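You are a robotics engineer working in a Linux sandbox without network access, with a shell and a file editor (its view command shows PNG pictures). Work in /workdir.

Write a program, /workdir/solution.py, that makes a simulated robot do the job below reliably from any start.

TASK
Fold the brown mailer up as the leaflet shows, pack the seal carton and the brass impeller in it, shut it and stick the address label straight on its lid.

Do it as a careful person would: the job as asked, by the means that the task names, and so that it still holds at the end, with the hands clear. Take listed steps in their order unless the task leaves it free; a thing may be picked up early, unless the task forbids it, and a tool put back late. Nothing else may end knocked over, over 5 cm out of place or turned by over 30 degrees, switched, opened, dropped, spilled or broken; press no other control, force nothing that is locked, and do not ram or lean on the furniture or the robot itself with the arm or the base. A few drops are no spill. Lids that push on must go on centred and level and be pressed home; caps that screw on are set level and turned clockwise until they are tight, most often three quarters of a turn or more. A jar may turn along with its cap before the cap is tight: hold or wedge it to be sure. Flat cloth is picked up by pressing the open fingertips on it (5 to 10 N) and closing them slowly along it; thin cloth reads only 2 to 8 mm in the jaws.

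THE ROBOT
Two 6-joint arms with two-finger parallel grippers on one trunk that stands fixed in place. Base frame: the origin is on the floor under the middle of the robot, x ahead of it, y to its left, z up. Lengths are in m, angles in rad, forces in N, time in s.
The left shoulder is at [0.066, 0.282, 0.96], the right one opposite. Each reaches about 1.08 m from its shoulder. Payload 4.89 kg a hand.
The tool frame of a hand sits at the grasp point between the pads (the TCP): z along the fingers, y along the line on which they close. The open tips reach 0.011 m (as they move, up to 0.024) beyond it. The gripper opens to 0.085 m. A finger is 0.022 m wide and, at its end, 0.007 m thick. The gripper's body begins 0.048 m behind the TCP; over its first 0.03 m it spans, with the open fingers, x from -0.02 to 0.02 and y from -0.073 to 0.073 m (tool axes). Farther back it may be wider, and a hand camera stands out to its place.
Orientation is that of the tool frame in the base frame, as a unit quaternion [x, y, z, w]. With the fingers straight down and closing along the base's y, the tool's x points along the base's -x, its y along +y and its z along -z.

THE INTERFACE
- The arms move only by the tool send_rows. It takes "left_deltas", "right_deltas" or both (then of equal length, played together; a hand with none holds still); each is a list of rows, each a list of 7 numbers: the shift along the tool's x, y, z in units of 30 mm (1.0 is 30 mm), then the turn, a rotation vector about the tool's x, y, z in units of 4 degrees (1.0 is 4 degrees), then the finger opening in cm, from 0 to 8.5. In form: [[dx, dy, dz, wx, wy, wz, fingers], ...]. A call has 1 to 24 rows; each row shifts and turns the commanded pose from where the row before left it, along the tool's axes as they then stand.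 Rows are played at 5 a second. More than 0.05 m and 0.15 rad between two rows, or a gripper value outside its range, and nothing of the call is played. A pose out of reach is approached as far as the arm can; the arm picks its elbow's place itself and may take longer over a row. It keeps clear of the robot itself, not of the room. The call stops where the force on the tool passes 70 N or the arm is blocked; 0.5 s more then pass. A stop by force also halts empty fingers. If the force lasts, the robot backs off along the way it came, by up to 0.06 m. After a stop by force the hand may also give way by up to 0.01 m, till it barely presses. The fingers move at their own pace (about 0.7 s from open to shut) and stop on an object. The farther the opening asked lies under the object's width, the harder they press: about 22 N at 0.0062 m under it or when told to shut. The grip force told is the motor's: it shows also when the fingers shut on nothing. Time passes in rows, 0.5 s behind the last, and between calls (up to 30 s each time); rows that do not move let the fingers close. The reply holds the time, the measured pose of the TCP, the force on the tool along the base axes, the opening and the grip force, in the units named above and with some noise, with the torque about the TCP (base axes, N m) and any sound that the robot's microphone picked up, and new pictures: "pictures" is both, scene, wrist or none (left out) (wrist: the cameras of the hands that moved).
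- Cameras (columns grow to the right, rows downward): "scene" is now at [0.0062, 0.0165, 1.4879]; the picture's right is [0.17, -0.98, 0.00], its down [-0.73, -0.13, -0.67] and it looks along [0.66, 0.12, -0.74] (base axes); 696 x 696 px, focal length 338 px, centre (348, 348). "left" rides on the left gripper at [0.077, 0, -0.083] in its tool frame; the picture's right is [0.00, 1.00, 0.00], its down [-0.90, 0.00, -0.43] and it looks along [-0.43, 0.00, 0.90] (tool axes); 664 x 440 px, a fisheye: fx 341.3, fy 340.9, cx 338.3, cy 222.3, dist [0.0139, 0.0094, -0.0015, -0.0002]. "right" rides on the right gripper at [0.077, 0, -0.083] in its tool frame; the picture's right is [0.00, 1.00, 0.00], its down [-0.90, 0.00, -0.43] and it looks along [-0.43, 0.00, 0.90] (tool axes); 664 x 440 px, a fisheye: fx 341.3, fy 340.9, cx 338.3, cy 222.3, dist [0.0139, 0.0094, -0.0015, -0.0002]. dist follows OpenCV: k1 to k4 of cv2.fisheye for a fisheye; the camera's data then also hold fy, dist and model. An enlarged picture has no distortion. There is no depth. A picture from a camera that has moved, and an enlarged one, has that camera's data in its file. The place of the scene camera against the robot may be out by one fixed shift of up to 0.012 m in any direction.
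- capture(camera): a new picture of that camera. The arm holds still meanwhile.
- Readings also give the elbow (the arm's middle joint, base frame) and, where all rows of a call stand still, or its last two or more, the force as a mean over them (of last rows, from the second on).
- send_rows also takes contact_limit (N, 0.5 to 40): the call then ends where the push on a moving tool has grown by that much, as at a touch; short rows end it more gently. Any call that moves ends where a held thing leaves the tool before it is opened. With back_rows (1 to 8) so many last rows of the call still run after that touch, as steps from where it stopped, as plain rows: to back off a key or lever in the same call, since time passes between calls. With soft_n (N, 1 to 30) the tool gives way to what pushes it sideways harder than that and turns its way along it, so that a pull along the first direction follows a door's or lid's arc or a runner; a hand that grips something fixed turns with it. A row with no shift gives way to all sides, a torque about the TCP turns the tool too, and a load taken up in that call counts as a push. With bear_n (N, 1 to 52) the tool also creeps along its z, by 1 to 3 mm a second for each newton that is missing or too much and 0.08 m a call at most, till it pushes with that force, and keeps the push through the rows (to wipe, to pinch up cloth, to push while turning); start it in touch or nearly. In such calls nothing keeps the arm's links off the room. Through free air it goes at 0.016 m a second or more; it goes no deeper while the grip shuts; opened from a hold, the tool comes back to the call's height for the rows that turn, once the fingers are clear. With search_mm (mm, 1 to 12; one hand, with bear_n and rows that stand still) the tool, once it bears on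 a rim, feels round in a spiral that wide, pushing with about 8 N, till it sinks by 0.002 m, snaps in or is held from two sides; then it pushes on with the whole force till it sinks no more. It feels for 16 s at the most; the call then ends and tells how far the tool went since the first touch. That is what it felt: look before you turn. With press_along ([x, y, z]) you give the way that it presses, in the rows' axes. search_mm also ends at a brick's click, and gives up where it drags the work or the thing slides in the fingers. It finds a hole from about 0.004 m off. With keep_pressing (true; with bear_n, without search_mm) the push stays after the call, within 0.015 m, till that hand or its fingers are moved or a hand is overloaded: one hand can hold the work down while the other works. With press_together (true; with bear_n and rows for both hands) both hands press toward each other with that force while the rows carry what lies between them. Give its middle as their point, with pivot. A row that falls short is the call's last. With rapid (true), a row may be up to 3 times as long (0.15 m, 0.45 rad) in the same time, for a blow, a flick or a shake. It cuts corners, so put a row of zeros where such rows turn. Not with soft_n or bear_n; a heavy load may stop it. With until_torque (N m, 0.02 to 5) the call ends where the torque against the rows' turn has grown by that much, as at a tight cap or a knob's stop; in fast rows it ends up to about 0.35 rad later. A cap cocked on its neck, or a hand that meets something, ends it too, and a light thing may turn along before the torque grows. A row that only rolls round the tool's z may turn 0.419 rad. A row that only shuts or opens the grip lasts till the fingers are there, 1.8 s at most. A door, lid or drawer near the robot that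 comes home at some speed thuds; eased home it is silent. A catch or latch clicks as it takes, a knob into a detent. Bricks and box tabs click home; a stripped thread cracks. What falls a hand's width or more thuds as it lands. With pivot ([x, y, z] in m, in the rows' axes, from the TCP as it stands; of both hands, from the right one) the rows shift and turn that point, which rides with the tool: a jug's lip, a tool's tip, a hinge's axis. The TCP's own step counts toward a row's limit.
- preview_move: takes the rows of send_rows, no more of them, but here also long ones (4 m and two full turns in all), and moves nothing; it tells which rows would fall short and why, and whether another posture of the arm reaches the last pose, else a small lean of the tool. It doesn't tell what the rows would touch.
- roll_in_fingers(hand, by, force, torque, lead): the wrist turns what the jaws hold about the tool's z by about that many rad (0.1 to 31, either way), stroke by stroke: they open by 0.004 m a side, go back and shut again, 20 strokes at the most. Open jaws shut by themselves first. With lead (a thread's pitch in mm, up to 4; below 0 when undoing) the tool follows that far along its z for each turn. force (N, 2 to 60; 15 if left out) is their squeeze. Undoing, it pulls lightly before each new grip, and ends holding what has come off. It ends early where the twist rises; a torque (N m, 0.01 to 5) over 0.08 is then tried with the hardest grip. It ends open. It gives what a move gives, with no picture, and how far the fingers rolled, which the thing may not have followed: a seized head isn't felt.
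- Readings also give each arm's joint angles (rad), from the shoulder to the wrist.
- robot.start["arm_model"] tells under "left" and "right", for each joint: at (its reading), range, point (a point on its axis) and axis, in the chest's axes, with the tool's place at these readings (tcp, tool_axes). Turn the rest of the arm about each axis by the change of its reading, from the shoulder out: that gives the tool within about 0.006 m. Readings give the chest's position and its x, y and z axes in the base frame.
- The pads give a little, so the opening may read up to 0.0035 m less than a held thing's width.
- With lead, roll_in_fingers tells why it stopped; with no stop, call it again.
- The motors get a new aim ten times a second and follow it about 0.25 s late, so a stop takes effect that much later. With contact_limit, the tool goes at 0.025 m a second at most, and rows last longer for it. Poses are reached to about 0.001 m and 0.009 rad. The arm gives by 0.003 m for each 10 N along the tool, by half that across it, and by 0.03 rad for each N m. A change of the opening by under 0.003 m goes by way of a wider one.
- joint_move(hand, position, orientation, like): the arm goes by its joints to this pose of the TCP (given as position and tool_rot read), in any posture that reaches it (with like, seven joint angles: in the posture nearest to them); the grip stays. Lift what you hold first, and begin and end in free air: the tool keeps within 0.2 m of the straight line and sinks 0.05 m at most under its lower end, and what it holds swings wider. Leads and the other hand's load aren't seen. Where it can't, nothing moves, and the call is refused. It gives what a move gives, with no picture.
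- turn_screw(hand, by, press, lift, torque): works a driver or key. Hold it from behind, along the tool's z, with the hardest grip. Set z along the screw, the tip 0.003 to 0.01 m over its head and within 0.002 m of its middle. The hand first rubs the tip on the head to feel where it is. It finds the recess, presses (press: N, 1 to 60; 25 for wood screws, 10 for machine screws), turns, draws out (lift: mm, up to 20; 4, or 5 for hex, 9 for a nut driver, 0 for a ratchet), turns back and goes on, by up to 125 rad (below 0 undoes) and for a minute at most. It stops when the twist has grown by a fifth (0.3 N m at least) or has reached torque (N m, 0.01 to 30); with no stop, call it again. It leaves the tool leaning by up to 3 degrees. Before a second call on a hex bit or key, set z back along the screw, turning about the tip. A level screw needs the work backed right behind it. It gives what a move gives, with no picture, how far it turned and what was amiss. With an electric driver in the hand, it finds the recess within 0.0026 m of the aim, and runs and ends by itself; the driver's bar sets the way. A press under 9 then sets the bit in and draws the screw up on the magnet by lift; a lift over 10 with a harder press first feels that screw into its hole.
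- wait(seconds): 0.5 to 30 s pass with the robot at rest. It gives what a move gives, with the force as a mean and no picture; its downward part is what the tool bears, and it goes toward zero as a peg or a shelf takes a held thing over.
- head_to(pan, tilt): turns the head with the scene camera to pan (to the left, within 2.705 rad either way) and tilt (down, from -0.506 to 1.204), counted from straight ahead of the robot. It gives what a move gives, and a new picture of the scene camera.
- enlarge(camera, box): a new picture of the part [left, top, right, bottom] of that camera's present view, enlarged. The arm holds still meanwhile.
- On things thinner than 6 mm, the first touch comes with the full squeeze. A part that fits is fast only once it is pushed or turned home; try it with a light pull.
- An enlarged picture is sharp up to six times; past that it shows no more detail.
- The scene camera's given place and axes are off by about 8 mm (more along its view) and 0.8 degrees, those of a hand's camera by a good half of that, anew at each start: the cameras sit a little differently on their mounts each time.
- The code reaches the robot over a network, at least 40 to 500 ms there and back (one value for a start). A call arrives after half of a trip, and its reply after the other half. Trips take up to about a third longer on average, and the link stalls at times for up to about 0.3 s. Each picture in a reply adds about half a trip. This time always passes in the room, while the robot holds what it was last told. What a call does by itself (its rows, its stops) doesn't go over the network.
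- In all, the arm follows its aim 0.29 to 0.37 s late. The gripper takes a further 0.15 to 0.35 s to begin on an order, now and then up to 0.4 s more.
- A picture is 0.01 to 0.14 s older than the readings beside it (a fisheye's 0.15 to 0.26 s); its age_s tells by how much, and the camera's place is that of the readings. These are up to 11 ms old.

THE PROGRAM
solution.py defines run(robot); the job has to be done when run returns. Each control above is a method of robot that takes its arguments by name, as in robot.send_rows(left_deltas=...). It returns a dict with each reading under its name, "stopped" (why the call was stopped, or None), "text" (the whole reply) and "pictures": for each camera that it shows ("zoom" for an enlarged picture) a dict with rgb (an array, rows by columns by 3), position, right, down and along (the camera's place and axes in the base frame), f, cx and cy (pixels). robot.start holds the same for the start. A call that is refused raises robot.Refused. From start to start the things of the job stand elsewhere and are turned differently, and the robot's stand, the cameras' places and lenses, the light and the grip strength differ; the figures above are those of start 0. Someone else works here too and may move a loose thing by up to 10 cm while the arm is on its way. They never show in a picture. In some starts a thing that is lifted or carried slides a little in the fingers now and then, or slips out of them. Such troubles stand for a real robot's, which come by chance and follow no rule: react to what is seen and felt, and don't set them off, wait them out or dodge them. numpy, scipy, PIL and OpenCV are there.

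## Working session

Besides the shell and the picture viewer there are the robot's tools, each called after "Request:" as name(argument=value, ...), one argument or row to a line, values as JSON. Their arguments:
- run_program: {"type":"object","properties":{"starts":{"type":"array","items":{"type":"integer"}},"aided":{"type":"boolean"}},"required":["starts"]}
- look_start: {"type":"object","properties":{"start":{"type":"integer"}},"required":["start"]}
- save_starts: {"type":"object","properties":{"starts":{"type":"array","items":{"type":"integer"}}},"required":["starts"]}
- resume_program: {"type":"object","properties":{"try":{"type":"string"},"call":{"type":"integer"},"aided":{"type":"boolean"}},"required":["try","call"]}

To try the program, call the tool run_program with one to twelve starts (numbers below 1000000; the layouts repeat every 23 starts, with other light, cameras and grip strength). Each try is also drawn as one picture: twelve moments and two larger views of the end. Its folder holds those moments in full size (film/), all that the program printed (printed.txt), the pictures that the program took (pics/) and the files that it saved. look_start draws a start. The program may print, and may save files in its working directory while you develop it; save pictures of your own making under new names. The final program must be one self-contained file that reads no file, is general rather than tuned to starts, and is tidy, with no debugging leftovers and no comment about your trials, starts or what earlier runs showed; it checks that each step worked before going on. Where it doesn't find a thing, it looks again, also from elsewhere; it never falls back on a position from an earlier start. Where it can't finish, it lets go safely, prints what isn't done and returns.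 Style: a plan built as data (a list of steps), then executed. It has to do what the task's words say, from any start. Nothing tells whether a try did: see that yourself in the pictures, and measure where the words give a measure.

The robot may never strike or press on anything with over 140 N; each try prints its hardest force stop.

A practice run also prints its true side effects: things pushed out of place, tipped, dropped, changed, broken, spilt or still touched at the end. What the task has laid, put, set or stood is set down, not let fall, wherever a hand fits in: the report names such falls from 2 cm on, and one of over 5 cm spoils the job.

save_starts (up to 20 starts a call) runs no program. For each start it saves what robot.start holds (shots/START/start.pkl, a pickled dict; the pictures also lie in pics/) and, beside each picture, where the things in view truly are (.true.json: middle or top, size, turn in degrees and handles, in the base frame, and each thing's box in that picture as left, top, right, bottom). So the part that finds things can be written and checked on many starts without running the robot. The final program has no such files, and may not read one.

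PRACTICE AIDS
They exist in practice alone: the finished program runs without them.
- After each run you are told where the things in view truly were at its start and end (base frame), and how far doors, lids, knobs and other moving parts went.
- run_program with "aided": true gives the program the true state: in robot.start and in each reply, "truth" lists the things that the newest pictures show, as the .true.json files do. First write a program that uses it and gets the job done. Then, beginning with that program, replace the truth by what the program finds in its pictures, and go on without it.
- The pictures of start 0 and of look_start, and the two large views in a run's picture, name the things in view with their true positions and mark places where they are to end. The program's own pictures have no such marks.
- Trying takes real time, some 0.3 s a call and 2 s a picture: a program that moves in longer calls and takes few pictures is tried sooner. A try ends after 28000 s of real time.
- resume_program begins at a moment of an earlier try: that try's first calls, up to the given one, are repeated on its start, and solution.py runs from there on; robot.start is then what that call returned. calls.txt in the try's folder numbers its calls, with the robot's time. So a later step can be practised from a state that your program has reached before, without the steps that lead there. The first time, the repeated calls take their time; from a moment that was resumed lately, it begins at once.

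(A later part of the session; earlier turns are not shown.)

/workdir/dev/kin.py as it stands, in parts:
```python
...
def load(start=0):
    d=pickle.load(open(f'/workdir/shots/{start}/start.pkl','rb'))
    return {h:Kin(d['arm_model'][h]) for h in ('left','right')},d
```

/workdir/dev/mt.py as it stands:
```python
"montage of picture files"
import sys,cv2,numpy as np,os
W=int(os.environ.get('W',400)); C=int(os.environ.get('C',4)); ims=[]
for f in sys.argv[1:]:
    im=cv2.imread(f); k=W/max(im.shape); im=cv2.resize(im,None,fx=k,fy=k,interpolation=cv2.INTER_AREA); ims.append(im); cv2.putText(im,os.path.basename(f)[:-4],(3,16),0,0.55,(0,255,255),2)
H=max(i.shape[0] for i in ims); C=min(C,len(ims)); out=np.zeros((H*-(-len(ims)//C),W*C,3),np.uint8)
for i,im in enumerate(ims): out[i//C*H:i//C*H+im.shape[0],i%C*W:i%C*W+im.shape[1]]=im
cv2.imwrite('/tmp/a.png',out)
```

```bash
cd /workdir && cat dev/dry.py; sed -n 1,80p dev/rep2.py
```

```text
"kinematic dry run: python3 dev/dry.py edge y_goal [first last]"
import sys; sys.path.insert(0,'/workdir/dev')
from kin import *
exec(''.join(open('/workdir/dev/'+f).read() for f in ['core.py','see.py','route.py','steps.py']))
np.set_printoptions(precision=0,suppress=True,linewidth=200)
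class Fake:
    Refused=KeyError
    def __init__(s):
        s.K,st=load(0); s.cmd={h:[s.K[h].tcp.copy(),s.K[h].R0.copy()] for h in HANDS}; s.g={h:.085 for h in HANDS}; s.W={}; s.start=s.reply(None); s.feeder=None
    def reply(s,stop):
        r={'stopped':stop,'text':'heard click'}
        for h in HANDS: r.update({h+'_position':s.cmd[h][0],h+'_tool_rot':Rot.from_matrix(s.cmd[h][1]).as_quat(),h+'_contact_force':[0,0,0],h+'_finger_gap':s.g[h]+(.003 if s.g[h]==0 else .009 if round(s.g[h],4) in (.039,.043) else 0)})
        return r
    def worst(s,k,v,h):
        if v<s.W.get(k,(1e9,))[0]: s.W[k]=(v,h[0],job.arms.at(h) if 0 else str(job.arms.frame.local(1000*s.cmd[h][0]))+(str((100*s.K[h].q).round()) if k=='reach' else ''))
    def send_rows(s,left_deltas=None,right_deltas=None,**k):
        rows={h:np.array(r) for h,r in zip(HANDS,(left_deltas,right_deltas)) if r}
        for i in range(len(next(iter(rows.values())))):
            for h,r in rows.items():
                s.cmd[h]=[s.cmd[h][0]+s.cmd[h][1]@r[i,:3]*.03,s.cmd[h][1]@rv(np.radians(4)*r[i,3:6])]; s.g[h]=r[i,6]/100
                K=s.K[h]; K.q,e=K.ik(*s.cmd[h]); s.worst('reach',-1000*e if e>.0005 else 100*min((K.q-K.rng[:,0]).min(),(K.rng[:,1]-K.q).min()),h); s.worst('wrist',100*min(abs(np.sin(K.q[4])),1),h)
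            C={h:s.K[h].caps(s.K[h].q) for h in HANDS}
            s.worst('apart',1000*min(segd(a,b,c,d)-r-q+0.015*(i>4 or j>4) for i,(a,b,r) in enumerate(C['left']) for j,(c,d,q) in enumerate(C['right'])),next(iter(rows)))
            for h in rows: s.worst('low',1000*min(min(a[2],b[2])-r if max(a[0],b[0])>0.50 else 1 for a,b,r in C[h][:4])-740,h)
        return s.reply('as much as was asked' if k.get('contact_limit')==8 and job.step=='press_label' else None)
    def wait(s,seconds): return s.reply(None)
class Stub:
    def __getattr__(s,n): return lambda *a,**k: None
def find_box(s,expected={}): s.box.update(expected); s.arms.frame=frame_of(s.box); return s.box
Job.find_box=find_box; Job.find=lambda *a:True; Arms.press=lambda *a,**k:True; face_label=lambda *a:0; holds_label=lambda j:True
def is_shut(job): job.arms.move(both(SIDE_VIEW)); return True
def fit(look,state,*a): return 1,state
LIM=dict(reach=12,wrist=20,apart=25,low=70)
def dry(edge,y,first=2,last=99,places=None):
    global job
    job=Job.__new__(Job); job.robot=r=Fake(); job.arms=Arms(r); job.eyes=Stub(); job.attempt=0; job.box=dict(x=edge+OVERHANG,y=y,yaw=0,**({"back":85,"lid":0} if first>2 else {})); job.arms.frame=frame_of(job.box); job.step=''
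    job.table=Table.__new__(Table); job.table.edge=Frame(edge,0)
    job.places=places or {CARTON:dict(x=830,y=-250,yaw=20),IMPELLER:dict(x=760,y=-230,yaw=0),LABEL:dict(x=850,y=420,yaw=0,z=75)}
    job.arms.move(both(pose(160,62,40))); print('edge',edge,'y',y)
    for i,st in enumerate(PLAN):
        if not first<=i<=last: continue
        r.W={}; job.step=st.action.__name__; st.action(job,*st.arguments)
        t=['%s %.0f %s%s'%(k,*v) for k,v in r.W.items() if v[0]<LIM[k]]
        if t: print('  ',i,job.step,*t,sep=' | ')
if __name__=='__main__':
    for a in sys.argv[1:]: dry(*eval(a))
"replica with cameras"
from rep import *
import rep
from lay import things
RAYS={}
def rays(c,H,W):
    k=(c['f'],c['cx'],c['cy'],H,W)
    if k not in RAYS:
        v,u=np.mgrid[:H,:W]+0.5; x,y=(u-c['cx'])/c['f'],(v-c['cy'])/c.get('fy',c['f'])
        if 'dist' in c:
            r=np.hypot(x,y)+1e-9; a=r.copy()
            for _ in range(8): a=r/np.polyval([*c['dist'][::-1],1],a*a)
            D=np.dstack([x/r*np.sin(a),y/r*np.sin(a),np.cos(a)])
        else: D=np.dstack([x,y,1+0*x]); D/=np.linalg.norm(D,axis=2)[...,None]
        if 'dist' not in c and c['f']>400: return D.astype(np.float32)
        RAYS[k]=D.astype(np.float32)
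    return RAYS[k]
def proj(c,Q):
    x,y,z=Q.T
    if 'dist' in c:
        r=np.hypot(x,y)+1e-9; a=np.minimum(np.arctan2(r,z),1.6); k=a*np.polyval([*c['dist'][::-1],1],a*a)/r
    else: k=1/np.maximum(z,0.02)
    return np.c_[c['cx']+c['f']*k*x,c['cy']+c.get('fy',c['f'])*k*y]-0.5
class Cam(Robot):
    def __init__(s,start=0,seed=0,**k):
        T=things(start); m=T['brown mailer']
        l=T['address label']; a=np.radians(l['yaw']+90); T.setdefault('label feeder',dict(centre=[l['centre'][0]+.035*np.cos(a),l['centre'][1]+.035*np.sin(a)],yaw=l['yaw']))
        items={n:(*T[n]['centre'][:2],T[n]['yaw']) for n in ('seal carton','brass impeller','label feeder')}
        s.edge=0.65 if start in (6,10,12,13,14,18) else 0.6
        super().__init__(o=m['centre'][:2],yaw=m['yaw'],edge=s.edge,items=items,start=start,seed=seed,**k)
        s.cams={n:{a:b for a,b in c.items() if a!='rgb'} for n,c in load(start)[1]['pictures'].items()}
        s.err={n:(s.rng.normal(0,1,3)*[.004,.004,.008]*(1 if n=='scene' else .5),rv(np.radians(s.rng.normal(0,.45 if n=='scene' else .25,3)))) for n in s.cams}
        l=T['address label']; s.label=('world',np.array([(-1,-1,0),(1,-1,0),(1,1,0),(-1,1,0)])*0.0475@rv([0,0,np.radians(l['yaw'])]).T+l['centre'])
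        s.pics=[]; s.start['pictures']={'scene':s.picture('scene')}
    def body(s,n): i=s.m.body(n).id; return s.d.xpos[i],s.d.xmat[i].reshape(3,3)
    def label_at(s):
        p,R=s.body(s.label[0]); return s.label[1]@R.T+p
    def send_rows(s,**k):
        r=super().send_rows(**k); L=s.label_at(); p,R=s.body('left'); tip=p+R[:,2]*0.015; new=None
        if s.label[0]=='world' and s.g['left']==0 and np.linalg.norm(L-tip,axis=1).min()<0.03: new='left'; print('  label gripped at',((L[np.linalg.norm(L-tip,axis=1).argmin()]-p)@R*1000).round(1))
        if s.label[0]=='left' and s.g['left']>0.002:
            p,R=s.body('lid'); s.label=('lid',np.array([(-1,-1,0),(1,-1,0),(1,1,0),(-1,1,0)])*0.0475+[0.0195,0.1759,-0.0018])
        if new: s.label=(new,(L-p)@R)
        return r
    def picture(s,n,box=None):
        c=dict(s.cams[n]); H,W=(696,696) if n=='scene' else (440,664)
        if n!='scene':
            p,R=s.pose(n); c['position']=p+R@[0.077,0,-0.083]; c['right']=R[:,1]; c['down']=R@[-0.9033,0,-0.4291]; c['along']=R@[-0.4291,0,0.9033]
        if box:
            z=min(696/(box[2]-box[0]),6); c.update(f=c['f']*z,cx=(c['cx']-box[0])*z,cy=(c['cy']-box[1])*z); H=W=int(round((box[2]-box[0])*z))
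        A=np.array([c[k] for k in ('right','down','along')]).T; e=c['position']+A@s.err[n][0]; A=A@s.err[n][1]; D=rays(c,H,W)
        im=np.full((H,W,3),(120,116,116),np.float32); Z=np.full((H,W),9.,np.float32); up=np.array([0,0,1.])
        F=[f for f in s.polys()]; p,R=s.body('seal carton')
        F.append((np.array([(-1,-1,0),(1,-1,0),(1,1,0),(-1,1,0)])*[.032,.0205,0]@R.T+p+R[:,2]*0.0098,R[:,2],np.array([.95,.92,.88,1])))
        L=s.label_at(); nn=np.cross(L[1]-L[0],L[2]-L[0]); nn/=np.linalg.norm(nn); F+=[(L,k*nn,np.array([.95,.92,.88,1])) for k in (1,-1)]
        for P,nr,col in F:
            if (e-P[0])@nr<=0: continue
            Q=(P-e)@A; N=nr@A
            if Q[:,2].max()<0.02: continue
            cen=Q.mean(0); u=Q[0]-cen; Q=Q[np.argsort(np.arctan2((Q-cen)@np.cross(N,u),(Q-cen)@u))]
            big=np.ptp(Q,axis=0).max()>0.5; rim=np.linspace(Q,np.roll(Q,-1,0),40 if big else 5,endpoint=False,axis=1).reshape(-1,3)
            uv=np.clip(proj(c,rim),-4000,4000); x0,y0=np.maximum(uv.min(0)-2,0).astype(int); x1,y1=np.minimum(uv.max(0)+3,(W,H)).astype(int)
            if big: x0,y0,x1,y1=0,0,W,H
            if x0>=x1 or y0>=y1: continue
            d=D[y0:y1,x0:x1]; t=(Q[0]@N)/(d@N.astype(np.float32)-1e-9); ok=(t>0.012)&(t<Z[y0:y1,x0:x1])
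            for a,b in zip(Q,np.roll(Q,-1,0)): ok&=d@np.cross(b,a).astype(np.float32)>=0
            Z[y0:y1,x0:x1][ok]=t[ok]; im[y0:y1,x0:x1][ok]=255*col[:3]*(0.72+0.28*nr@[-0.4,0.2,0.9])
        for h in HS:
            k=s.K[h]; P=k.fk(k.q)[2]
            for a,b,r in k.caps(k.q)[:4]+[(P[1],P[2],0.055)]:
                for q in np.linspace(a,b,2+int(np.linalg.norm(a-b)/0.025)):
                    q=(q-e)@A; l=np.linalg.norm(q)
                    if q[2]<0.05: continue
                    (u,v),w=proj(c,q[None])[0],int(2.2*c['f']*r/l)+2; x0,y0,x1,y1=[int(x) for x in (max(u-w,0),max(v-w,0),min(u+w,W),min(v+w,H))]
                    if x0>=x1 or y0>=y1: continue
                    t=D[y0:y1,x0:x1]@q.astype(np.float32); disc=r*r-l*l+t*t; t=t-np.sqrt(np.maximum(disc,0)); ok=(disc>0)&(t<Z[y0:y1,x0:x1])
                    Z[y0:y1,x0:x1][ok]=t[ok]; im[y0:y1,x0:x1][ok]=(190,190,195)
        c['rgb']=np.clip(cv2.GaussianBlur(im,(0,0),0.8)+s.rng.normal(0,1.5,im.shape),0,255).astype(np.uint8); s.pics.append(c['rgb']); return c
    def capture(s,camera): s.tick(0.3); return {'pictures':{camera:s.picture(camera)},'truth':s.truth(),'text':'','stopped':None}
    def enlarge(s,camera,box): s.tick(0.3); return {'pictures':{'zoom':s.picture(camera,box)},'truth':s.truth(),'text':'','stopped':None}
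```

```bash
cd /workdir && cat dev/kin.py; python3 - <<'E'
import pickle,numpy as np
np.set_printoptions(precision=3,suppress=True,linewidth=200)
s=pickle.load(open('/workdir/shots/0/start.pkl','rb'))
m=s['arm_model']['right']
print(m if not isinstance(m,dict) else {k:(v if k!='joints' else '') for k,v in m.items()})
for j in m['joints']: print(j)
E
```

```text
import numpy as np, pickle
from scipy.spatial.transform import Rotation as Rot
def rv(v):
    t=np.linalg.norm(v)
    if t<1e-12: return np.eye(3)
    k=np.array(v)/t; K=np.array([[0,-k[2],k[1]],[k[2],0,-k[0]],[-k[1],k[0],0]])
    return np.eye(3)+np.sin(t)*K+(1-np.cos(t))*K@K
def logr(R): return Rot.from_matrix(R).as_rotvec()
class Kin:
    def __init__(s,m,chest=(0,0,0.96)):
        I=[0,1,3,4,5,6]
        s.at=np.array(m['at'])[I]; s.rng=np.array(m['range'])[I]; s.pt=np.array(m['point'])[I]+chest
        s.ax=np.array(m['axis'])[I]; s.ax/=np.linalg.norm(s.ax,axis=1)[:,None]
        s.tcp=np.array(m['tcp'])+chest; s.R0=Rot.from_matrix(np.array(m['tool_axes']).T).as_matrix(); s.q=s.at.copy()
    def fk(s,q):
        R=np.eye(3); t=np.zeros(3); P=[];A=[]
        for i in range(6):
            P.append(R@s.pt[i]+t); A.append(R@s.ax[i])
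            Ri=rv(s.ax[i]*(q[i]-s.at[i])); t=t+R@(s.pt[i]-Ri@s.pt[i]); R=R@Ri
        return R@s.tcp+t,R@s.R0,np.array(P),np.array(A)
    def ik(s,p,R,q=None,it=40):
        q=(s.q if q is None else q).copy()
        for _ in range(it):
            pp,RR,P,A=s.fk(q); e=np.r_[p-pp,0.3*logr(R@RR.T)]
            if np.linalg.norm(e)<2e-5: break
            J=np.r_[np.cross(A,pp-P).T,0.3*A.T]
            dq=J.T@np.linalg.solve(J@J.T+1e-4*np.eye(6),e); dq*=min(1,0.3/max(1e-9,np.abs(dq).max()))
            q=np.clip(q+dq,s.rng[:,0],s.rng[:,1])
        return q,np.linalg.norm(e)
    def caps(s,q):
        "capsules of forearm, wrists and the tool's barrel"
        p,R,P,A=s.fk(q); z=R[:,2]; W=P[5]-z*0.1
        n=P[4]-P[3]; n/=np.linalg.norm(n); a=W-P[4]; a/=np.linalg.norm(a); cam=p+R@[0.083,0,-0.101]
        return [(P[2],P[3],0.04),(P[3]-n*0.02,P[3]+n*0.12,0.04),(P[4]-a*0.01,P[4]+a*0.11,0.04),(W-z*0.02,W+z*0.06,0.04),(W,p-z*0.125,0.04),(p-z*0.103,cam,0.018),(p-z*0.064-R[:,1]*0.052,p-z*0.064+R[:,1]*0.052,0.02)]
def segd(a,b,c,d):
    t=np.linspace(0,1,15)[:,None]; X=a+t*(b-a); v=d-c; u=np.clip((X-c)@v/(v@v),0,1)[:,None]
    return np.linalg.norm(X-c-u*v,axis=1).min()
def load(start=0):
    d=pickle.load(open(f'/workdir/shots/{start}/start.pkl','rb'))
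    return {h:Kin(d['arm_model'][h]) for h in ('left','right')},d
{'at': [0.15307, 0.00454, 0.0, 1.78844, 1.79298, 1.57045, 0.15359], 'range': [[-2.96706, 2.96706], [-1.65806, 1.95477], [0.0, 0.0], [0.03491, 2.86234], [-1.15192, 4.76475], [-2.96706, 2.96706], [-3.05433, 3.05433]], 'point': [[0.06, -0.42, 0.0], [0.039, -0.2836, 0.0], [0.039, -0.2836, 0.0], [0.0608, -0.4128, 0.425], [0.4387, -0.3545, 0.3387], [0.4193, -0.2289, 0.3387], [0.5182, -0.2137, 0.2387]], 'axis': [[0.0, 0.0, 1.0], [-0.1526, 0.9883, 0.0], [0.0, 0.0, 0.0], [-0.1526, 0.9883, 0.0], [0.1526, -0.9883, 0.0], [-0.9883, -0.1526, -0.0002], [0.0002, 0.0003, -1.0]], 'slides': [False, False, False, False, False, False, False], 'tcp': [0.5182, -0.2136, 0.0966], 'tool_axes': [[-1.0, 0.0005, -0.0002], [0.0005, 1.0, 0.0003], [0.0002, 0.0003, -1.0]]}Traceback (most recent call last):
  File "<stdin>", line 6, in <module>
KeyError: 'joints'
```

```bash
cd /workdir && W=600 C=3 python3 dev/mt.py runs/049_start0/pics/233_zoom.png runs/049_start0/pics/234_left.png runs/049_start0/pics/235_right.png runs/049_start11/pics/214_zoom.png runs/049_start11/pics/232_zoom.png runs/049_start1/film/$(ls runs/049_start1/film | tail -1)
```

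```text
(no output)
```

View /tmp/a.png

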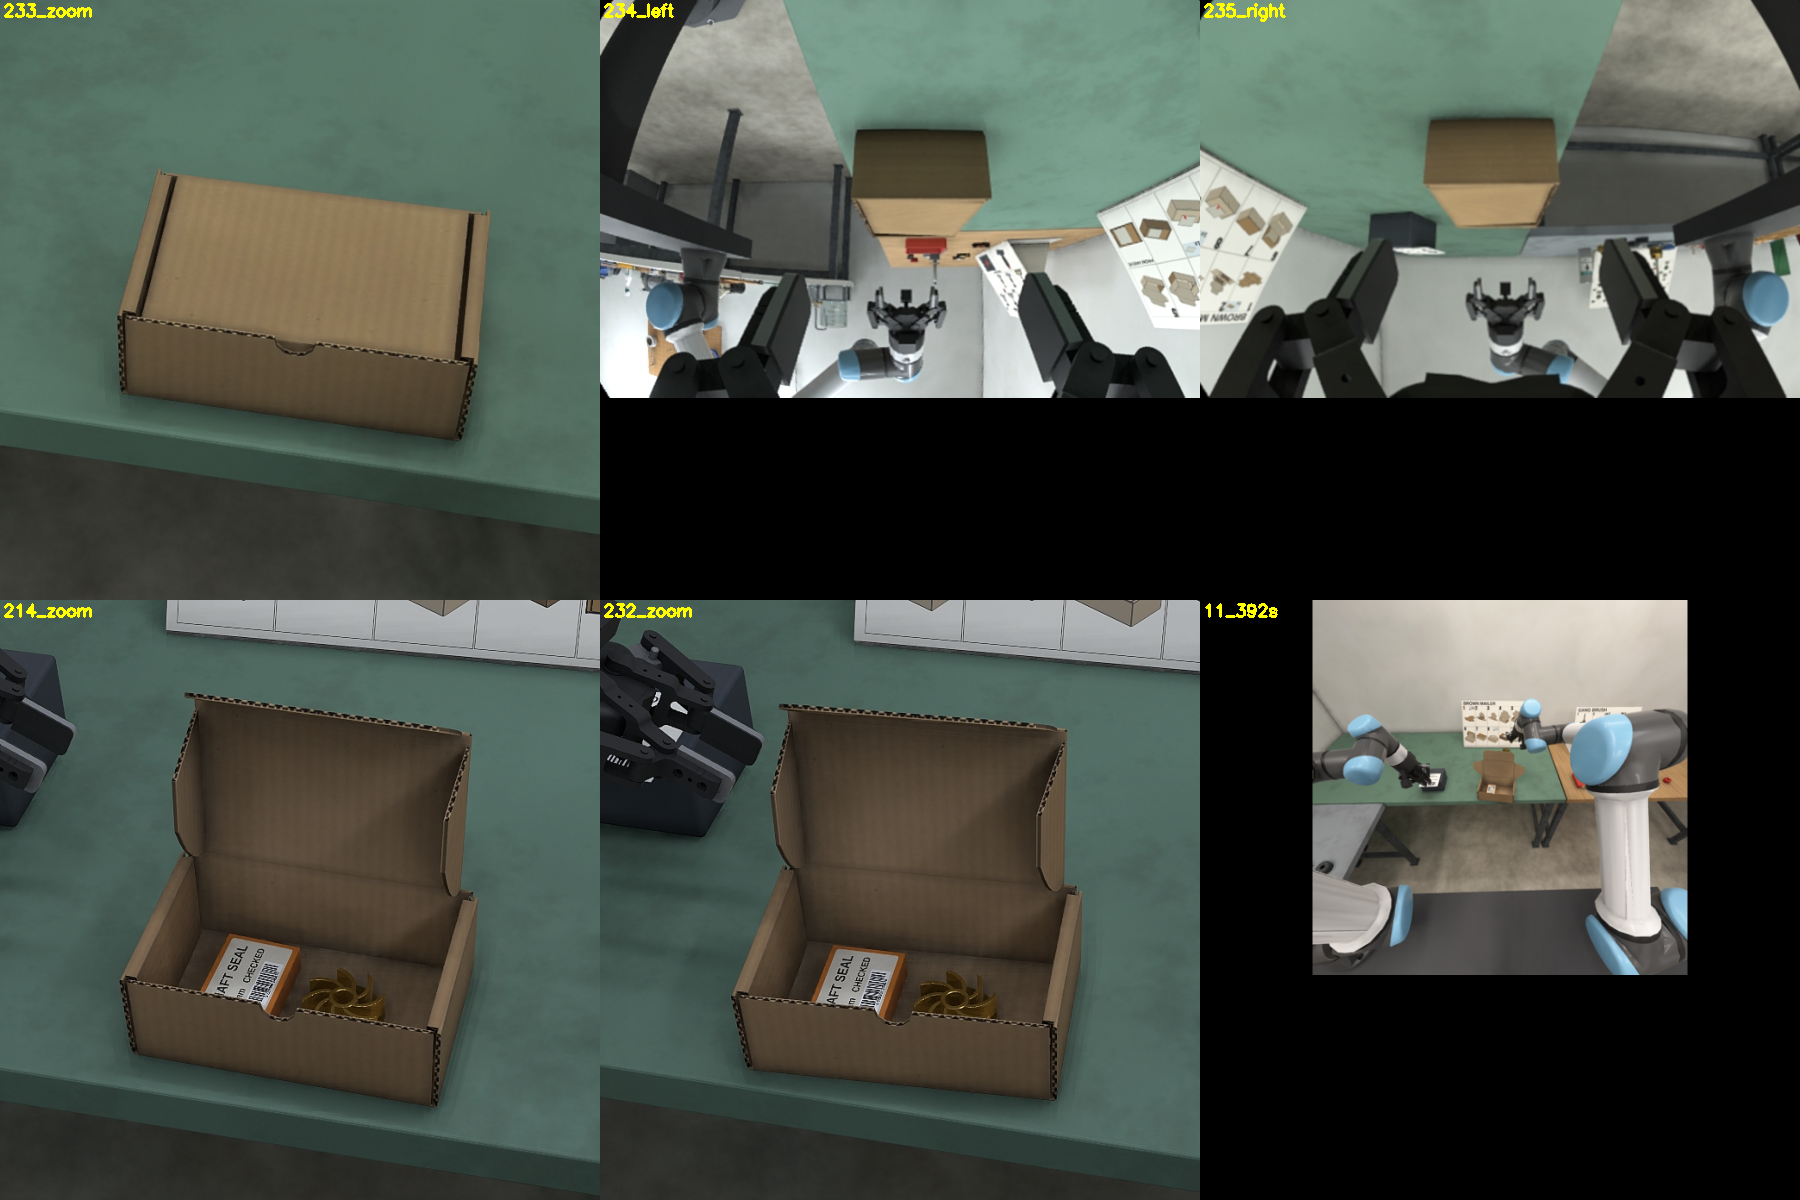

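```bash
cd /workdir && ls runs/049_start3/pics | grep png | tr '\n' ' '; ls runs/049_start3/film; ls runs/049_start13/pics | grep png | tr '\n' ' '; cat dev/tp1.py; python3 - <<'E'
import cv2,glob,numpy as np
fs=sorted(glob.glob('/workdir/runs/049_start3/film/*.png'))[3:11]+sorted(glob.glob('/workdir/runs/049_start13/film/*.png'))[3:11:2]
ims=[]
for f in fs:
    im=cv2.imread(f); h,w=im.shape[:2]; im=im[int(h*.12):int(h*.62),int(w*.15):int(w*.9)]; im=cv2.resize(im,(480,320)); cv2.putText(im,f.split('/')[-1],(5,15),0,.5,(0,255,255),1); ims.append(im)
cv2.imwrite('/tmp/a.png',np.vstack([np.hstack(ims[i:i+4]) for i in range(0,12,4)]))
E
```

```text
000_left.png 000_right.png 000_scene.png 002_left.png 003_right.png 005_scene.png 007_left.png 008_right.png 009_scene.png 011_left.png 012_right.png 013_scene.png 014_zoom.png 017_zoom.png 023_zoom.png 024_scene.png 025_zoom.png 028_zoom.png 034_zoom.png 037_zoom.png 00_0s.png
01_6s.png
02_11s.png
03_16s.png
04_40s.png
05_43s.png
06_56s.png
07_64s.png
08_77s.png
09_87s.png
10_99s.png
11_99s.png
000_left.png 000_right.png 000_scene.png 002_left.png 004_right.png 005_scene.png 007_left.png 008_right.png 010_scene.png 012_left.png 013_right.png 015_scene.png 016_zoom.png 019_zoom.png 025_zoom.png 028_zoom.png 036_zoom.png 037_scene.png 038_zoom.png 039_scene.png 040_zoom.png exec(open('/workdir/dev/off.py').read()+open('/workdir/dev/route.py').read())
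ims=[]
for s in range(20):
    T=things(s); t,_=fine_truth(T); t[2]=(t[2]+180)%360-180; st=dict(x=t[0],y=t[1],yaw=t[2])
    d=pickle.load(open(f'/workdir/shots/{s}/start.pkl','rb')); M={c:np.zeros(6) for c in ('scene','left','right')}; C={}
    ps=[Picture(d['pictures'][c],c,M,C) for c in M]
    fit(MAILER,st,ps,dict(x=.3,y=.3,yaw=.1),cameras=list(M),reaches=(20,20,12,7,4,4))
    E=table_edge(ps[1:2]) or table_edge(ps[2:]); ex=650 if E is not None and E.origin[0]>625 else 600
    l=T['address label']; F=Frame(1000*l['centre'][0],1000*l['centre'][1],l['yaw']+90)
    tb=Table(Frame(ex,0),ps,st,F.point([0,25,0])[:2]); t0=time.time()
    im=np.dstack([np.clip(128+tb.clearance*3,0,255)]*3).astype(np.uint8); im[tb.clearance<0]=(0,0,160); px=lambda P:np.round((P[:,::-1]-(-600,300))/4).astype(np.int32)
    cv2.line(im,(0,(ex-300)//4),(400,(ex-300)//4),(0,150,0)); out=[]
    def draw(p,c):
        for n,(_,o,_,_) in PANELS.items(): cv2.polylines(im,[px(laid(np.array(o,float),p))],True,c,1)
    draw(t,(200,200,200))
    for k in range(5):
        pair,end,last=tb.route(t); out.append('%.0f p%d %s c%.0f'%(tb.cost,[i for i in range(5) if (NOTCH_PAIRS[i]==pair).all()][0],end.round(),tb.room(laid(RIM,between(t,end,12)))[2:].min())); 
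        W=laid(pair,between(t,end,12))
        for j in (0,1): cv2.polylines(im,[px(W[:,j])],False,(0,0,255),2)
        t=end
        if last: break
    draw(t,(255,0,0)); cv2.circle(im,tuple(px(tb.feeder[None])[0]),20,(255,0,255)); 
    for q in px(laid(HAND_ROOM,t)): cv2.circle(im,tuple(q),2,(255,0,255),-1)
    print(s,None if E is None else E.origin[0].round(),*out,'%.1fs'%(time.time()-t0),sep=' | '); im=im[::-1,::-1][20:225,10:290].copy(); cv2.putText(im,str(s),(3,18),0,0.7,(0,255,0),2); ims.append(im)
cv2.imwrite('/tmp/a.png',np.vstack([np.hstack(ims[i:i+5]) for i in range(0,20,5)]))
```

View /tmp/a.png

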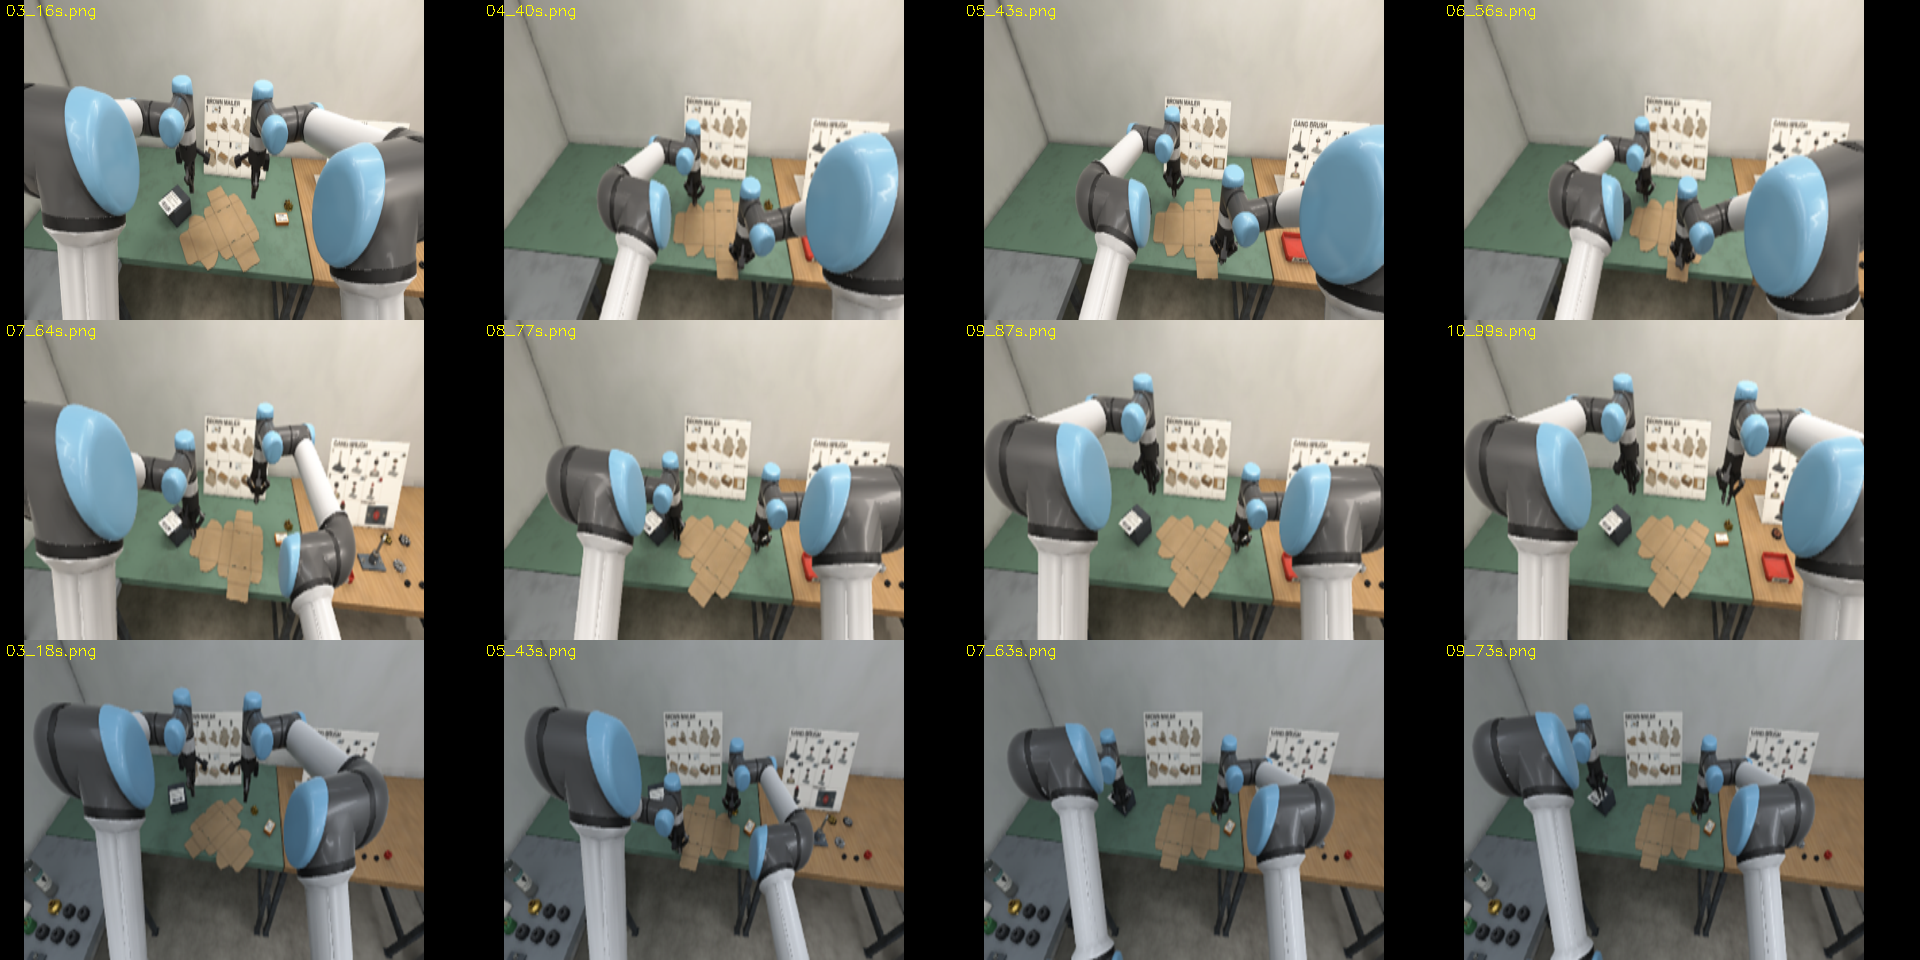

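```bash
cd /workdir && ls dev dev/old 2>/dev/null | tr '\n' ' '; ls runs | tr '\n' ' '; for r in 002 003 004 005 006; do for d in runs/${r}_*; do echo "== $d"; ls $d | tr '\n' ' '; head -c 900 $d/printed.txt; done; done; grep -n -i "fric" dev/rep.py | head
```

```text
dev: core.py dbg.py dry.py e1.py e2.py e3.py e4.py e5.py e6.py e7.py e8.py f1.py f2.py f3.py f4.py g1.py hook.py kin.py lay.py lib0.py lib1.py lib2.py loc.py loc2.py mont.py mt.py off.py rep.py rep2.py route.py see.py steps.py t.py th1.py tp1.py tr1.py tr2.py tv1.py tv2.py tv3.py tv4.py tv5.py tv6.py tv7.py vis.py 002_start0 003_start0 004_start0 005_start0 006_start0 007_start0 008_start0 009_start0 010_start0 011_start0 012_start0 013_start0 014_start0 015_start0 016_start0 017_start0 018_start0 019_start0 020_start0 021_start0 022_start0 023_start0 024_start0 025_start0 026_start0 027_start0 028_start0 029_start0 030_start0 031_start0 032_start0 033_start0 034_start0 035_start0 036_start0 036_start12 036_start7 036_start9 037_start0 037_start12 037_start7 037_start9 038_start0 038_start12 038_start7 038_start9 039_start0 039_start4 039_start7 039_start8 039_start9 040_start0 040_start9 041_start0 041_start12 041_start4 041_start7 041_start8 041_start9 042_start0 042_start4 043_start8 043_start9 044_start0 045_start1 045_start11 045_start16 045_start18 045_start3 045_start9 046_start0 046_start12 046_start4 046_start9 047_start0 047_start12 047_start9 048_start0 048_start12 048_start9 049_start0 049_start1 049_start11 049_start13 049_start3 049_start6 == runs/002_start0
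blank.png calls.txt film film.png l1.png l2.png l3.png l4.png leaf.png pics printed.txt solution.py [{'name': 'brown mailer', 'centre': [0.724, 0.101, 0.741], 'size': [0.186, 0.113, 0.003], 'yaw': -103.0, 'tilt': 0, 'foot_top_z': [0.74, 0.743]}, {'name': 'seal carton', 'centre': [0.834, -0.19, 0.749], 'size': [0.072, 0.048, 0.019], 'yaw': -50.0, 'tilt': 0, 'foot_top_z': [0.74, 0.759]}, {'name': 'brown mailer inside', 'top': [0.728, 0.1, 0.743], 'size': [0.142, 0.086], 'yaw': -103.0}, {'name': 'brass impeller', 'centre': [0.728, -0.191, 0.749], 'size': [0.052, 0.052, 0.018], 'yaw': 21.0, 'tilt': 0, 'foot_top_z': [0.74, 0.757]}, {'name': 'address label', 'centre': [0.857, 0.378, 0.815], 'size': [0.095, 0.095, 0.0], 'yaw': -76.0, 'tilt': 0, 'foot_top_z': [0.814, 0.816]}, {'name': 'brown mailer left front ear', 'centre': [0.666, 0.233, 0.741], 'handles': [[0.675, 0.251, 0.741]], 'moves': 'turns', 'axis': [0.97, -0.23, 0.0], 'pivot': [0.659, 0.209, 0.741], 'now': -0.0, 'shut_open': [90.0, 0== runs/003_start0
calls.txt film film.png pics printed.txt solution.py left [0.74, 0.1, 1.02] [0.7396, 0.1008, 1.023] None 2.9
time_s: 2.9
left_position: [0.7396, 0.1008, 1.023]
left_tool_rot: [0.001, 0.976, 0.001, -0.216]
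left_contact_force: [-0.2, -0.9, 0.7]
left_moment: [-0.01, -0.01, 0.02]
left_finger_gap: 0.085
left_gripper_force: 0.2
left_joint angles: [0.229, 1.042, 0.0, 0.246, 0.86, 1.478, 0.206]
left_elbow: [0.416, 0.3279, 1.1747]
right_position: [0.5182, -0.2137, 1.0568]
right_tool_rot: [0.0, 1.0, 0.0, 0.0]
right_contact_force: [0.0, -0.2, 0.3]
right_moment: [0.02, 0.0, -0.03]
right_finger_gap: 0.0854
right_gripper_force: 0.1
right_joint angles: [0.154, 0.003, 0.0, 1.789, 1.792, 1.571, 0.154]
right_elbow: [0.0613, -0.4132, 1.3854]
left joints allow a turn about the tool's z of: [3.142, -2.793]
chest position: [-0.0001, 0.0, 0.96]
chest axes: [[1.0, 0.0, 0.0], [0.0, 1.0, 0.0], [0.0, 0.0, 1.0]]
head pan, tilt: [0.176, 0.841]
Traceback (most recent c== runs/004_start0
P.pkl calls.txt film film.png g1.png g2.png g3.png pics printed.txt solution.py top.png top2.png top3.png top4.png topz.png left [0.7, 0.1, 1.02] [0.6993, 0.0997, 1.0223] None 2.1
left [0.7, 0.1, 0.9] [0.7014, 0.0993, 0.8985] None 4.0
left [0.76, 0.08, 0.9] [0.759, 0.0806, 0.8992] None 5.4
left [0.74, 0.24, 0.9] [0.7417, 0.2388, 0.8992] None 7.2
left [0.6, 0.3, 1.1] [0.598, 0.3025, 1.1026] None 9.6
right [0.55, -0.1, 1.0] [0.5495, -0.0998, 0.9986] None 11.2
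left [0.55, 0.2, 1.0] [0.5522, 0.1989, 0.9974] None 14.6
right [0.55, -0.1, 1.0] [0.5504, -0.1001, 1.0007] None 18.1
right [0.55, -0.1, 1.0] [0.5496, -0.1001, 1.0007] None 19.0
== runs/005_start0
calls.txt film film.png pics printed.txt s01.png s02.png s03.png s04.png solution.py above t=5.6 L[-40.5 1.2 25.4] F[0.9 0.0 0.8] g0.1 R[238.2 0.9 24.6] F[1.2 -0.1 -0.6] g0.1 
hold t=6.9 L[-40.6 1.2 25.8] F[-0.2 -1.0 0.9] g0.1 R[238.2 0.8 24.8] F[0.5 -1.2 -0.3] g0.1 
touch t=8.8 L[-40.6 1.4 6.5] F[0.3 0.3 2.3] g0.1 R[238.2 0.8 24.7] F[0.4 -0.4 -0.3] g0.1 stopped in row 1 (left hand): the force on the tool changed by as much as was asked; the commanded pose now lies on the row's line, as far along as the tool got
time_s: 8.8
left_position: [0.7336, 0.1486, 0.7693]
left_tool_rot: [0.77, 0.614, -0.089, 0.148]
left_contact_force: [0.2, -0.4, 2.3]
left_moment: [0.03, 0.0, -0.01]
left_finger_gap: 0.0001
left_gripper_force: 17.6
left_joint angles: [0.084, 0.775, 0.0, 1.573, 2.423, 1.232, -1.7]
left_elbow: [0.3584,
hold t=10.1 L[-40.7 1.4 6.6] F[-0.4 -0.2 1.0] g0.1 R[238.2 0.8 24.8] F[-0.1 0.8 -0.6] g0.1 
press t=11.4 L[-40.5 1.1 6.1] F[-1.7 2.5 8.4] g0.1 R[238.2 0.7 24.8] F[-0.== runs/006_start0
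calls.txt film film.png pics printed.txt s01.png s02.png s03.png s04.png solution.py above t=6.5 L[-39.7 0.8 15.6] F[-0.2 -0.5 0.1] g0.0 R[244.4 -0.4 16.2] F[0.2 0.3 0.2] g0.0 
bear t=8.8 L[-36.5 1.9 5.4] F[-4.9 -5.8 23.6] g0.0 R[244.5 -0.9 16.6] F[0.4 -0.4 -0.3] g0.0 
time_s: 8.8
left_position: [0.7354, 0.1422, 0.7683]
left_tool_rot: [0.775, 0.618, -0.098, 0.083]
left_contact_force: [-4.5, 6.1, 23.6]
left_mean force: [-2.87, 4.58, 16.6]
left_still pressing with: 25
touch t=10.5 L[-36.5 2.0 5.4] F[-5.4 -5.0 25.4] g0.0 R[244.7 -2.0 1.0] F[-0.7 -0.3 -0.3] g0.0 stopped in row 1 (right hand): the force on the tool changed
lift t=11.8 L[-36.4 2.0 5.4] F[-4.5 -5.8 24.7] g0.0 R[244.6 -0.1 1.8] F[0.2 0.6 -0.3] g0.0 
edge t=13.6 L[-36.4 2.1 5.4] F[-6.4 -5.7 24.9] g0.0 R[236.8 0.2 1.2] F[-1.2 0.1 1.4] g0.0 stopped in row 6 (right hand): the force on the tool changed
push t=14.9 L[-36.4 2.0 5.4] F[-5.1 -5.1 24.8] g0.0 R[236.3 -0.2 1.8] F[0.7 -0.5 -1.3] g0.0 
a3 t=16.5 L[-36.4 2.2 533:        j='<freejoint name="floor"/>' if par is None else f'<joint name="{k}" pos="{piv[0]/1e3} {piv[1]/1e3} 0" axis="{ax[0]} {ax[1]} 0" range="-100 {limit}" stiffness="1" damping="{L*5e-5}" armature="{L*4e-7}" frictionloss="{L*1.2e-4}" solimpfriction="0.999 0.9999 0.001" solreffriction="0.004 1" solreflimit="0.004 1"/>'
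37:        return f'<body name="{k}" {pos}>{j}<geom name="{k}" {shape} density="170" contype="2" conaffinity="7" friction="{mu_card}" rgba=".75 .6 .43 1"/>'+''.join(panel(c) for c in PAN if PAN[c][0]==n)+'</body>'
43:        D=G+' friction="0.5" rgba=".3 .3 .33 1"'
50:            <geom name="pad{k}" type="box" size="0.011 0.0035 0.01875" pos="0 {s*-0.0042} 0.0257" {G} friction="{mu_pad}" rgba=".6 .6 .65 1"/>
70:        its+=f'<body name="{n}" pos="{x} {y} {0.7771 if n[0]=="l" else 0.7496}" euler="0 0 {a}"><freejoint/><geom name="{n}" {g} contype="2" conaffinity="7" friction="0.5"/></body>'
73:    <worldbody><geom name="top" type="box" size="0.3 0.6 0.015" pos="{edge+0.3} 0.05 0.725" contype="8" conaffinity="2" priority="1" friction="{mu_tab}" rgba=".45 .55 .48 1"/><geom name="table" type="plane" size="2 2 1" pos="0 0 0.74" contype="0" conaffinity="0" priority="1" friction="{mu_tab}"/>
```

```bash
cd /workdir && grep -n "mu_pad" dev/rep.py | head -3 | cut -c1-260; for r in 007 008 009 010; do echo "== $r"; grep -v "^left_\|^right_\|^time_s\|^chest\|^head\|joints" runs/${r}_start0/printed.txt | cut -c1-130 | head -14; done
```

```text
26:def build(o,yaw,edge,mu_pad,mu_tab,mu_card,items,limit):
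50:            <geom name="pad{k}" type="box" size="0.011 0.0035 0.01875" pos="0 {s*-0.0042} 0.0257" {G} friction="{mu_pad}" rgba=".6 .6 .65 1"/>
81:    def __init__(s,o=(0.7241,0.1012),yaw=-103.1,edge=0.6,seed=0,mu_pad=0.6,mu_tab=0.5,mu_card=0.45,items={},limit=179,back=(0.48,9),slop=0.0005,start=0):
== 007
touch R[243.8 -1.2 0.9] F[0.1 1.5 0.2] stopped in row 1 (right hand): the force on the tool changed
lift R[242.5 -0.6 0.8] F[1.1 -0.5 2.8] 
bear t=13.8 L[-36.9 1.9 5.4] F[-5.7 -5.1 24.8] g0.0 R[237.3 0.5 0.8] F[-0.5 0.5 2.5] g0.0 
up R[235.2 0.2 6.7] F[6.4 0.7 -0.7] 
   #1 up0 @[-0.  1.  1.] yaw -103 tilt 0 BW=0 FW=0 LBE=0 LFE=0 LOW=0 LWT=-0 RBE=0 RFE=-0 RIW=1 ROW=1 RWT=1
up R[234.6 0.3 12.3] F[5.6 1.1 0.1] 
   #2 up1 @[-0.  1.  1.] yaw -103 tilt 0 BW=0 FW=0 LBE=0 LFE=0 LOW=0 LWT=-0 RBE=0 RFE=-0 RIW=3 ROW=2 RWT=3
up R[233.8 0.4 18.6] F[5.0 0.5 0.2] 
   #3 up2 @[-0.  1.  1.] yaw -103 tilt 0 BW=0 FW=0 LBE=0 LFE=0 LIW=-0 LOW=0 LWT=-0 RBE=0 RIW=5 ROW=3 RWT=5
up R[232.7 0.3 24.4] F[3.1 0.4 1.3] 
   #4 up3 @[-0.  1.  1.] yaw -103 tilt 0 BW=0 FW=0 LBE=0 LFE=0 LIW=-0 LOW=0 LWT=-0 RBE=0 RIW=6 ROW=5 RWT=6
push R[213.9 1.2 30.0] F[0.2 0.1 -0.5] stopped in row 5 (left hand): the force on the tool passed i
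   #5 x200 @[-20.   3.   1.] yaw -104 tilt 0 BW=0 FW=0 LBE=0 LFE=0 LOW=0 LWT=-0 RBE=1 RFE=-0 RIW=2 ROW=0 RWT=-0
push R[171.3 -0.3 39.6] F[0.2 0.0 -0.8] 
== 008
 t=28.6 L[-50.9 9.0 14.9] F[0.2 0.1 -0.2] g0.1 R[70.2 -139.1 14.6] F[-0.0 0.5 -0.4] g0.0 
 t=30.9 L[-43.9 10.3 3.6] F[-6.7 -3.6 23.5] g0.1 R[70.3 -139.5 15.0] F[0.8 0.1 -0.9] g0.0 
lift R[71.3 -134.8 -3.8] F[0.0 0.0 0.6] 
bear t=34.9 L[-43.3 10.9 3.2] F[-6.9 -3.1 24.9] g0.1 R[71.5 -127.6 -3.9] F[1.2 -4.2 0.2] g0.0 
up R[71.3 -112.0 28.0] F[-0.5 0.1 0.6] 
   #1 30 @[2. 4. 1.] yaw -102 tilt 0 BW=0 FW=0 LBE=0 LFE=0 LIW=-0 LLW=0 LOW=0 LWT=-0 RFE=0 ROW=0 RWT=-0
   #2 rel @[2. 4. 1.] yaw -102 tilt 0 BW=0 FW=0 LBE=0 LFE=0 LIW=-0 LLW=0 LOW=0 LWT=-0 RFE=0 ROW=0 RWT=-0
push R[69.7 -110.0 24.8] F[-0.4 0.6 -0.4] 
[0.07, 0.06, 0.05] [-0.01, 0.0, 0.03]
   #3 y-110 @[2. 4. 1.] yaw -102 tilt 0 BW=0 FW=0 LBE=0 LFE=0 LIW=-0 LLW=0 LOW=0 LWT=-0 RFE=0 ROW=0 RWT=-0
   #4 rel @[2. 4. 1.] yaw -102 tilt 0 BW=0 FW=0 LBE=0 LFE=0 LIW=-0 LLW=0 LOW=0 LWT=-0 RFE=-0 ROW=0 RWT=-0
push R[69.5 -94.7 25.2] F[0.6 -0.2 -0.3] 
[0.21, -0.09, 0.21] [0.0, -0.01, 0.02]
   #5 y-95 @[2. 4. 1.] yaw -102 tilt 0 BW=0 FW=0 LBE=0 LFE=0 LIW=-0 LOW=0 LWT=-0 RFE=-0 RIW=-0 ROW=0 RWT=-0
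== 009
 t=8.3 L[-52.4 9.5 14.6] F[-0.2 -1.0 0.9] g0.0 R[70.8 -138.5 15.7] F[0.9 0.5 -0.4] g0.0 
 t=11.0 L[-48.3 10.5 2.8] F[-7.2 -9.0 33.5] g0.0 R[71.2 -139.0 16.4] F[0.6 -0.4 -0.2] g0.0 
N5 R[70.9 -127.1 0.4] F[0.7 -4.2 -0.9] 
[-4.43, -0.46, -1.1]
   #1 N @[2. 2. 1.] yaw -103 tilt 0 FW=4
up R[70.0 -91.0 38.0] F[0.6 0.9 -0.1] 
[0.11, 0.22, 0.16]
   #2 40 @[1. 3. 1.] yaw -102 tilt 0
   #3 rel @[1. 3. 1.] yaw -102 tilt 0
== 010
 t=8.2 L[-31.7 9.7 14.8] F[-0.2 -1.0 0.9] g0.0 R[71.1 -138.9 16.1] F[0.9 0.5 -0.4] g0.0 
 t=11.0 L[-27.5 11.3 2.8] F[-8.4 -8.4 38.8] g0.0 R[71.5 -139.3 16.8] F[0.6 -0.4 -0.2] g0.0 
N11 R[71.9 -124.9 -4.5] F[3.2 -7.8 1.5] 
up R[72.1 -124.1 -1.3] F[4.4 -10.9 -0.4] 
[  4.7367 -10.4278  -0.52  ]
   #1 4 @[2. 5. 1.] yaw -102 tilt 0 FW=3
up R[72.3 -123.5 2.4] F[3.8 -11.6 -0.8] 
[  4.7474 -10.5177  -0.85  ]
   #2 8 @[2. 5. 1.] yaw -102 tilt 0 FW=6
up R[72.3 -122.3 9.3] F[5.7 -10.6 -1.1] 
[  5.0253 -10.4325  -1.57  ]
   #3 14 @[2. 5. 1.] yaw -102 tilt 0 FW=13
up R[72.5 -120.1 16.4] F[5.4 -9.9 -0.4] 
[  5.1132 -10.5455  -0.68  ]
```

```bash
cd /workdir && grep -l -i "drag" runs/0[0-3]*_start0/printed.txt; for f in $(grep -l -i "drag" runs/0[0-3]*_start0/printed.txt | head -3); do echo "== $f"; grep -i -B1 -A2 "drag" $f | cut -c1-140 | head -24; done
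```

```text
runs/011_start0/printed.txt
runs/012_start0/printed.txt
runs/014_start0/printed.txt
== runs/011_start0/printed.txt
148.29313111305237
drag t=65.2 L[-51.0 13.7 47.4] F[0.2 0.6 0.6] g85.1 R[151.3 -128.9 198.0] F[0.7 -0.2 -0.1] g0.0 
drag t=66.1 L[-52.3 14.2 47.2] F[-0.6 -0.2 0.7] g85.1 R[151.2 -128.9 197.9] F[0.9 1.0 0.4] g0.0 
[-0.01, 0.02, -0.01]
   #12 turn @[-3. 12.  2.] yaw -99 tilt 0 FW=17 LWT=1
drag t=67.2 L[-53.0 13.7 47.6] F[0.0 -0.2 -0.4] g85.1 R[151.2 -128.9 198.0] F[0.0 0.0 0.8] g0.0 
   #13 drag @[-3. 12.  2.] yaw -99 tilt 0 FW=17 LWT=1
165.29285836219788
== runs/012_start0/printed.txt
   #12 rel @[4. 7. 1.] yaw -101 tilt 0
drag t=73.0 L[-24.4 30.0 56.7] F[0.2 -0.4 -1.0] g85.0 R[399.2 -96.6 202.3] F[0.4 -0.1 -0.4] g0.0 
drag t=73.9 L[-25.9 30.8 56.6] F[-0.3 0.0 -0.8] g85.0 R[399.2 -96.5 202.3] F[0.6 -0.4 -0.4] g0.0 
[0.01, 0.0, -0.03]
   #13 turn @[4. 4. 1.] yaw -101 tilt 0
drag t=75.0 L[-25.7 30.8 56.6] F[-1.2 -0.3 0.1] g85.0 R[399.2 -96.5 202.3] F[0.0 -0.1 -0.2] g0.0 
   #14 drag @[4. 4. 1.] yaw -101 tilt 0
212.8185694217682
== runs/014_start0/printed.txt
  !! hardest press of base, trunk or arm so far: 74 N | stops so far: 20
drag t=170 L[ 4.6 20.3  2.9] F[-0.1 -3.8 12.1] g85.4 
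  !! hardest press of base, trunk or arm so far: 74 N | stops so far: 20
drag t=172 L[ 1.4 21.   1.8] F[ 1.8 -0.7 10.1] g87.3 
[-0.12, 0.05, -0.24]
   #20 turn @[-39.  10.   1.] -105/0
  !! hardest press of base, trunk or arm so far: 74 N | stops so far: 20
drag t=174 L[-39.8  19.9   2.8] F[ 3.  -1.3  9.8] g85.9 
   #21 drag @[-60.  10.   1.] -102/0
333.2161371707916
```

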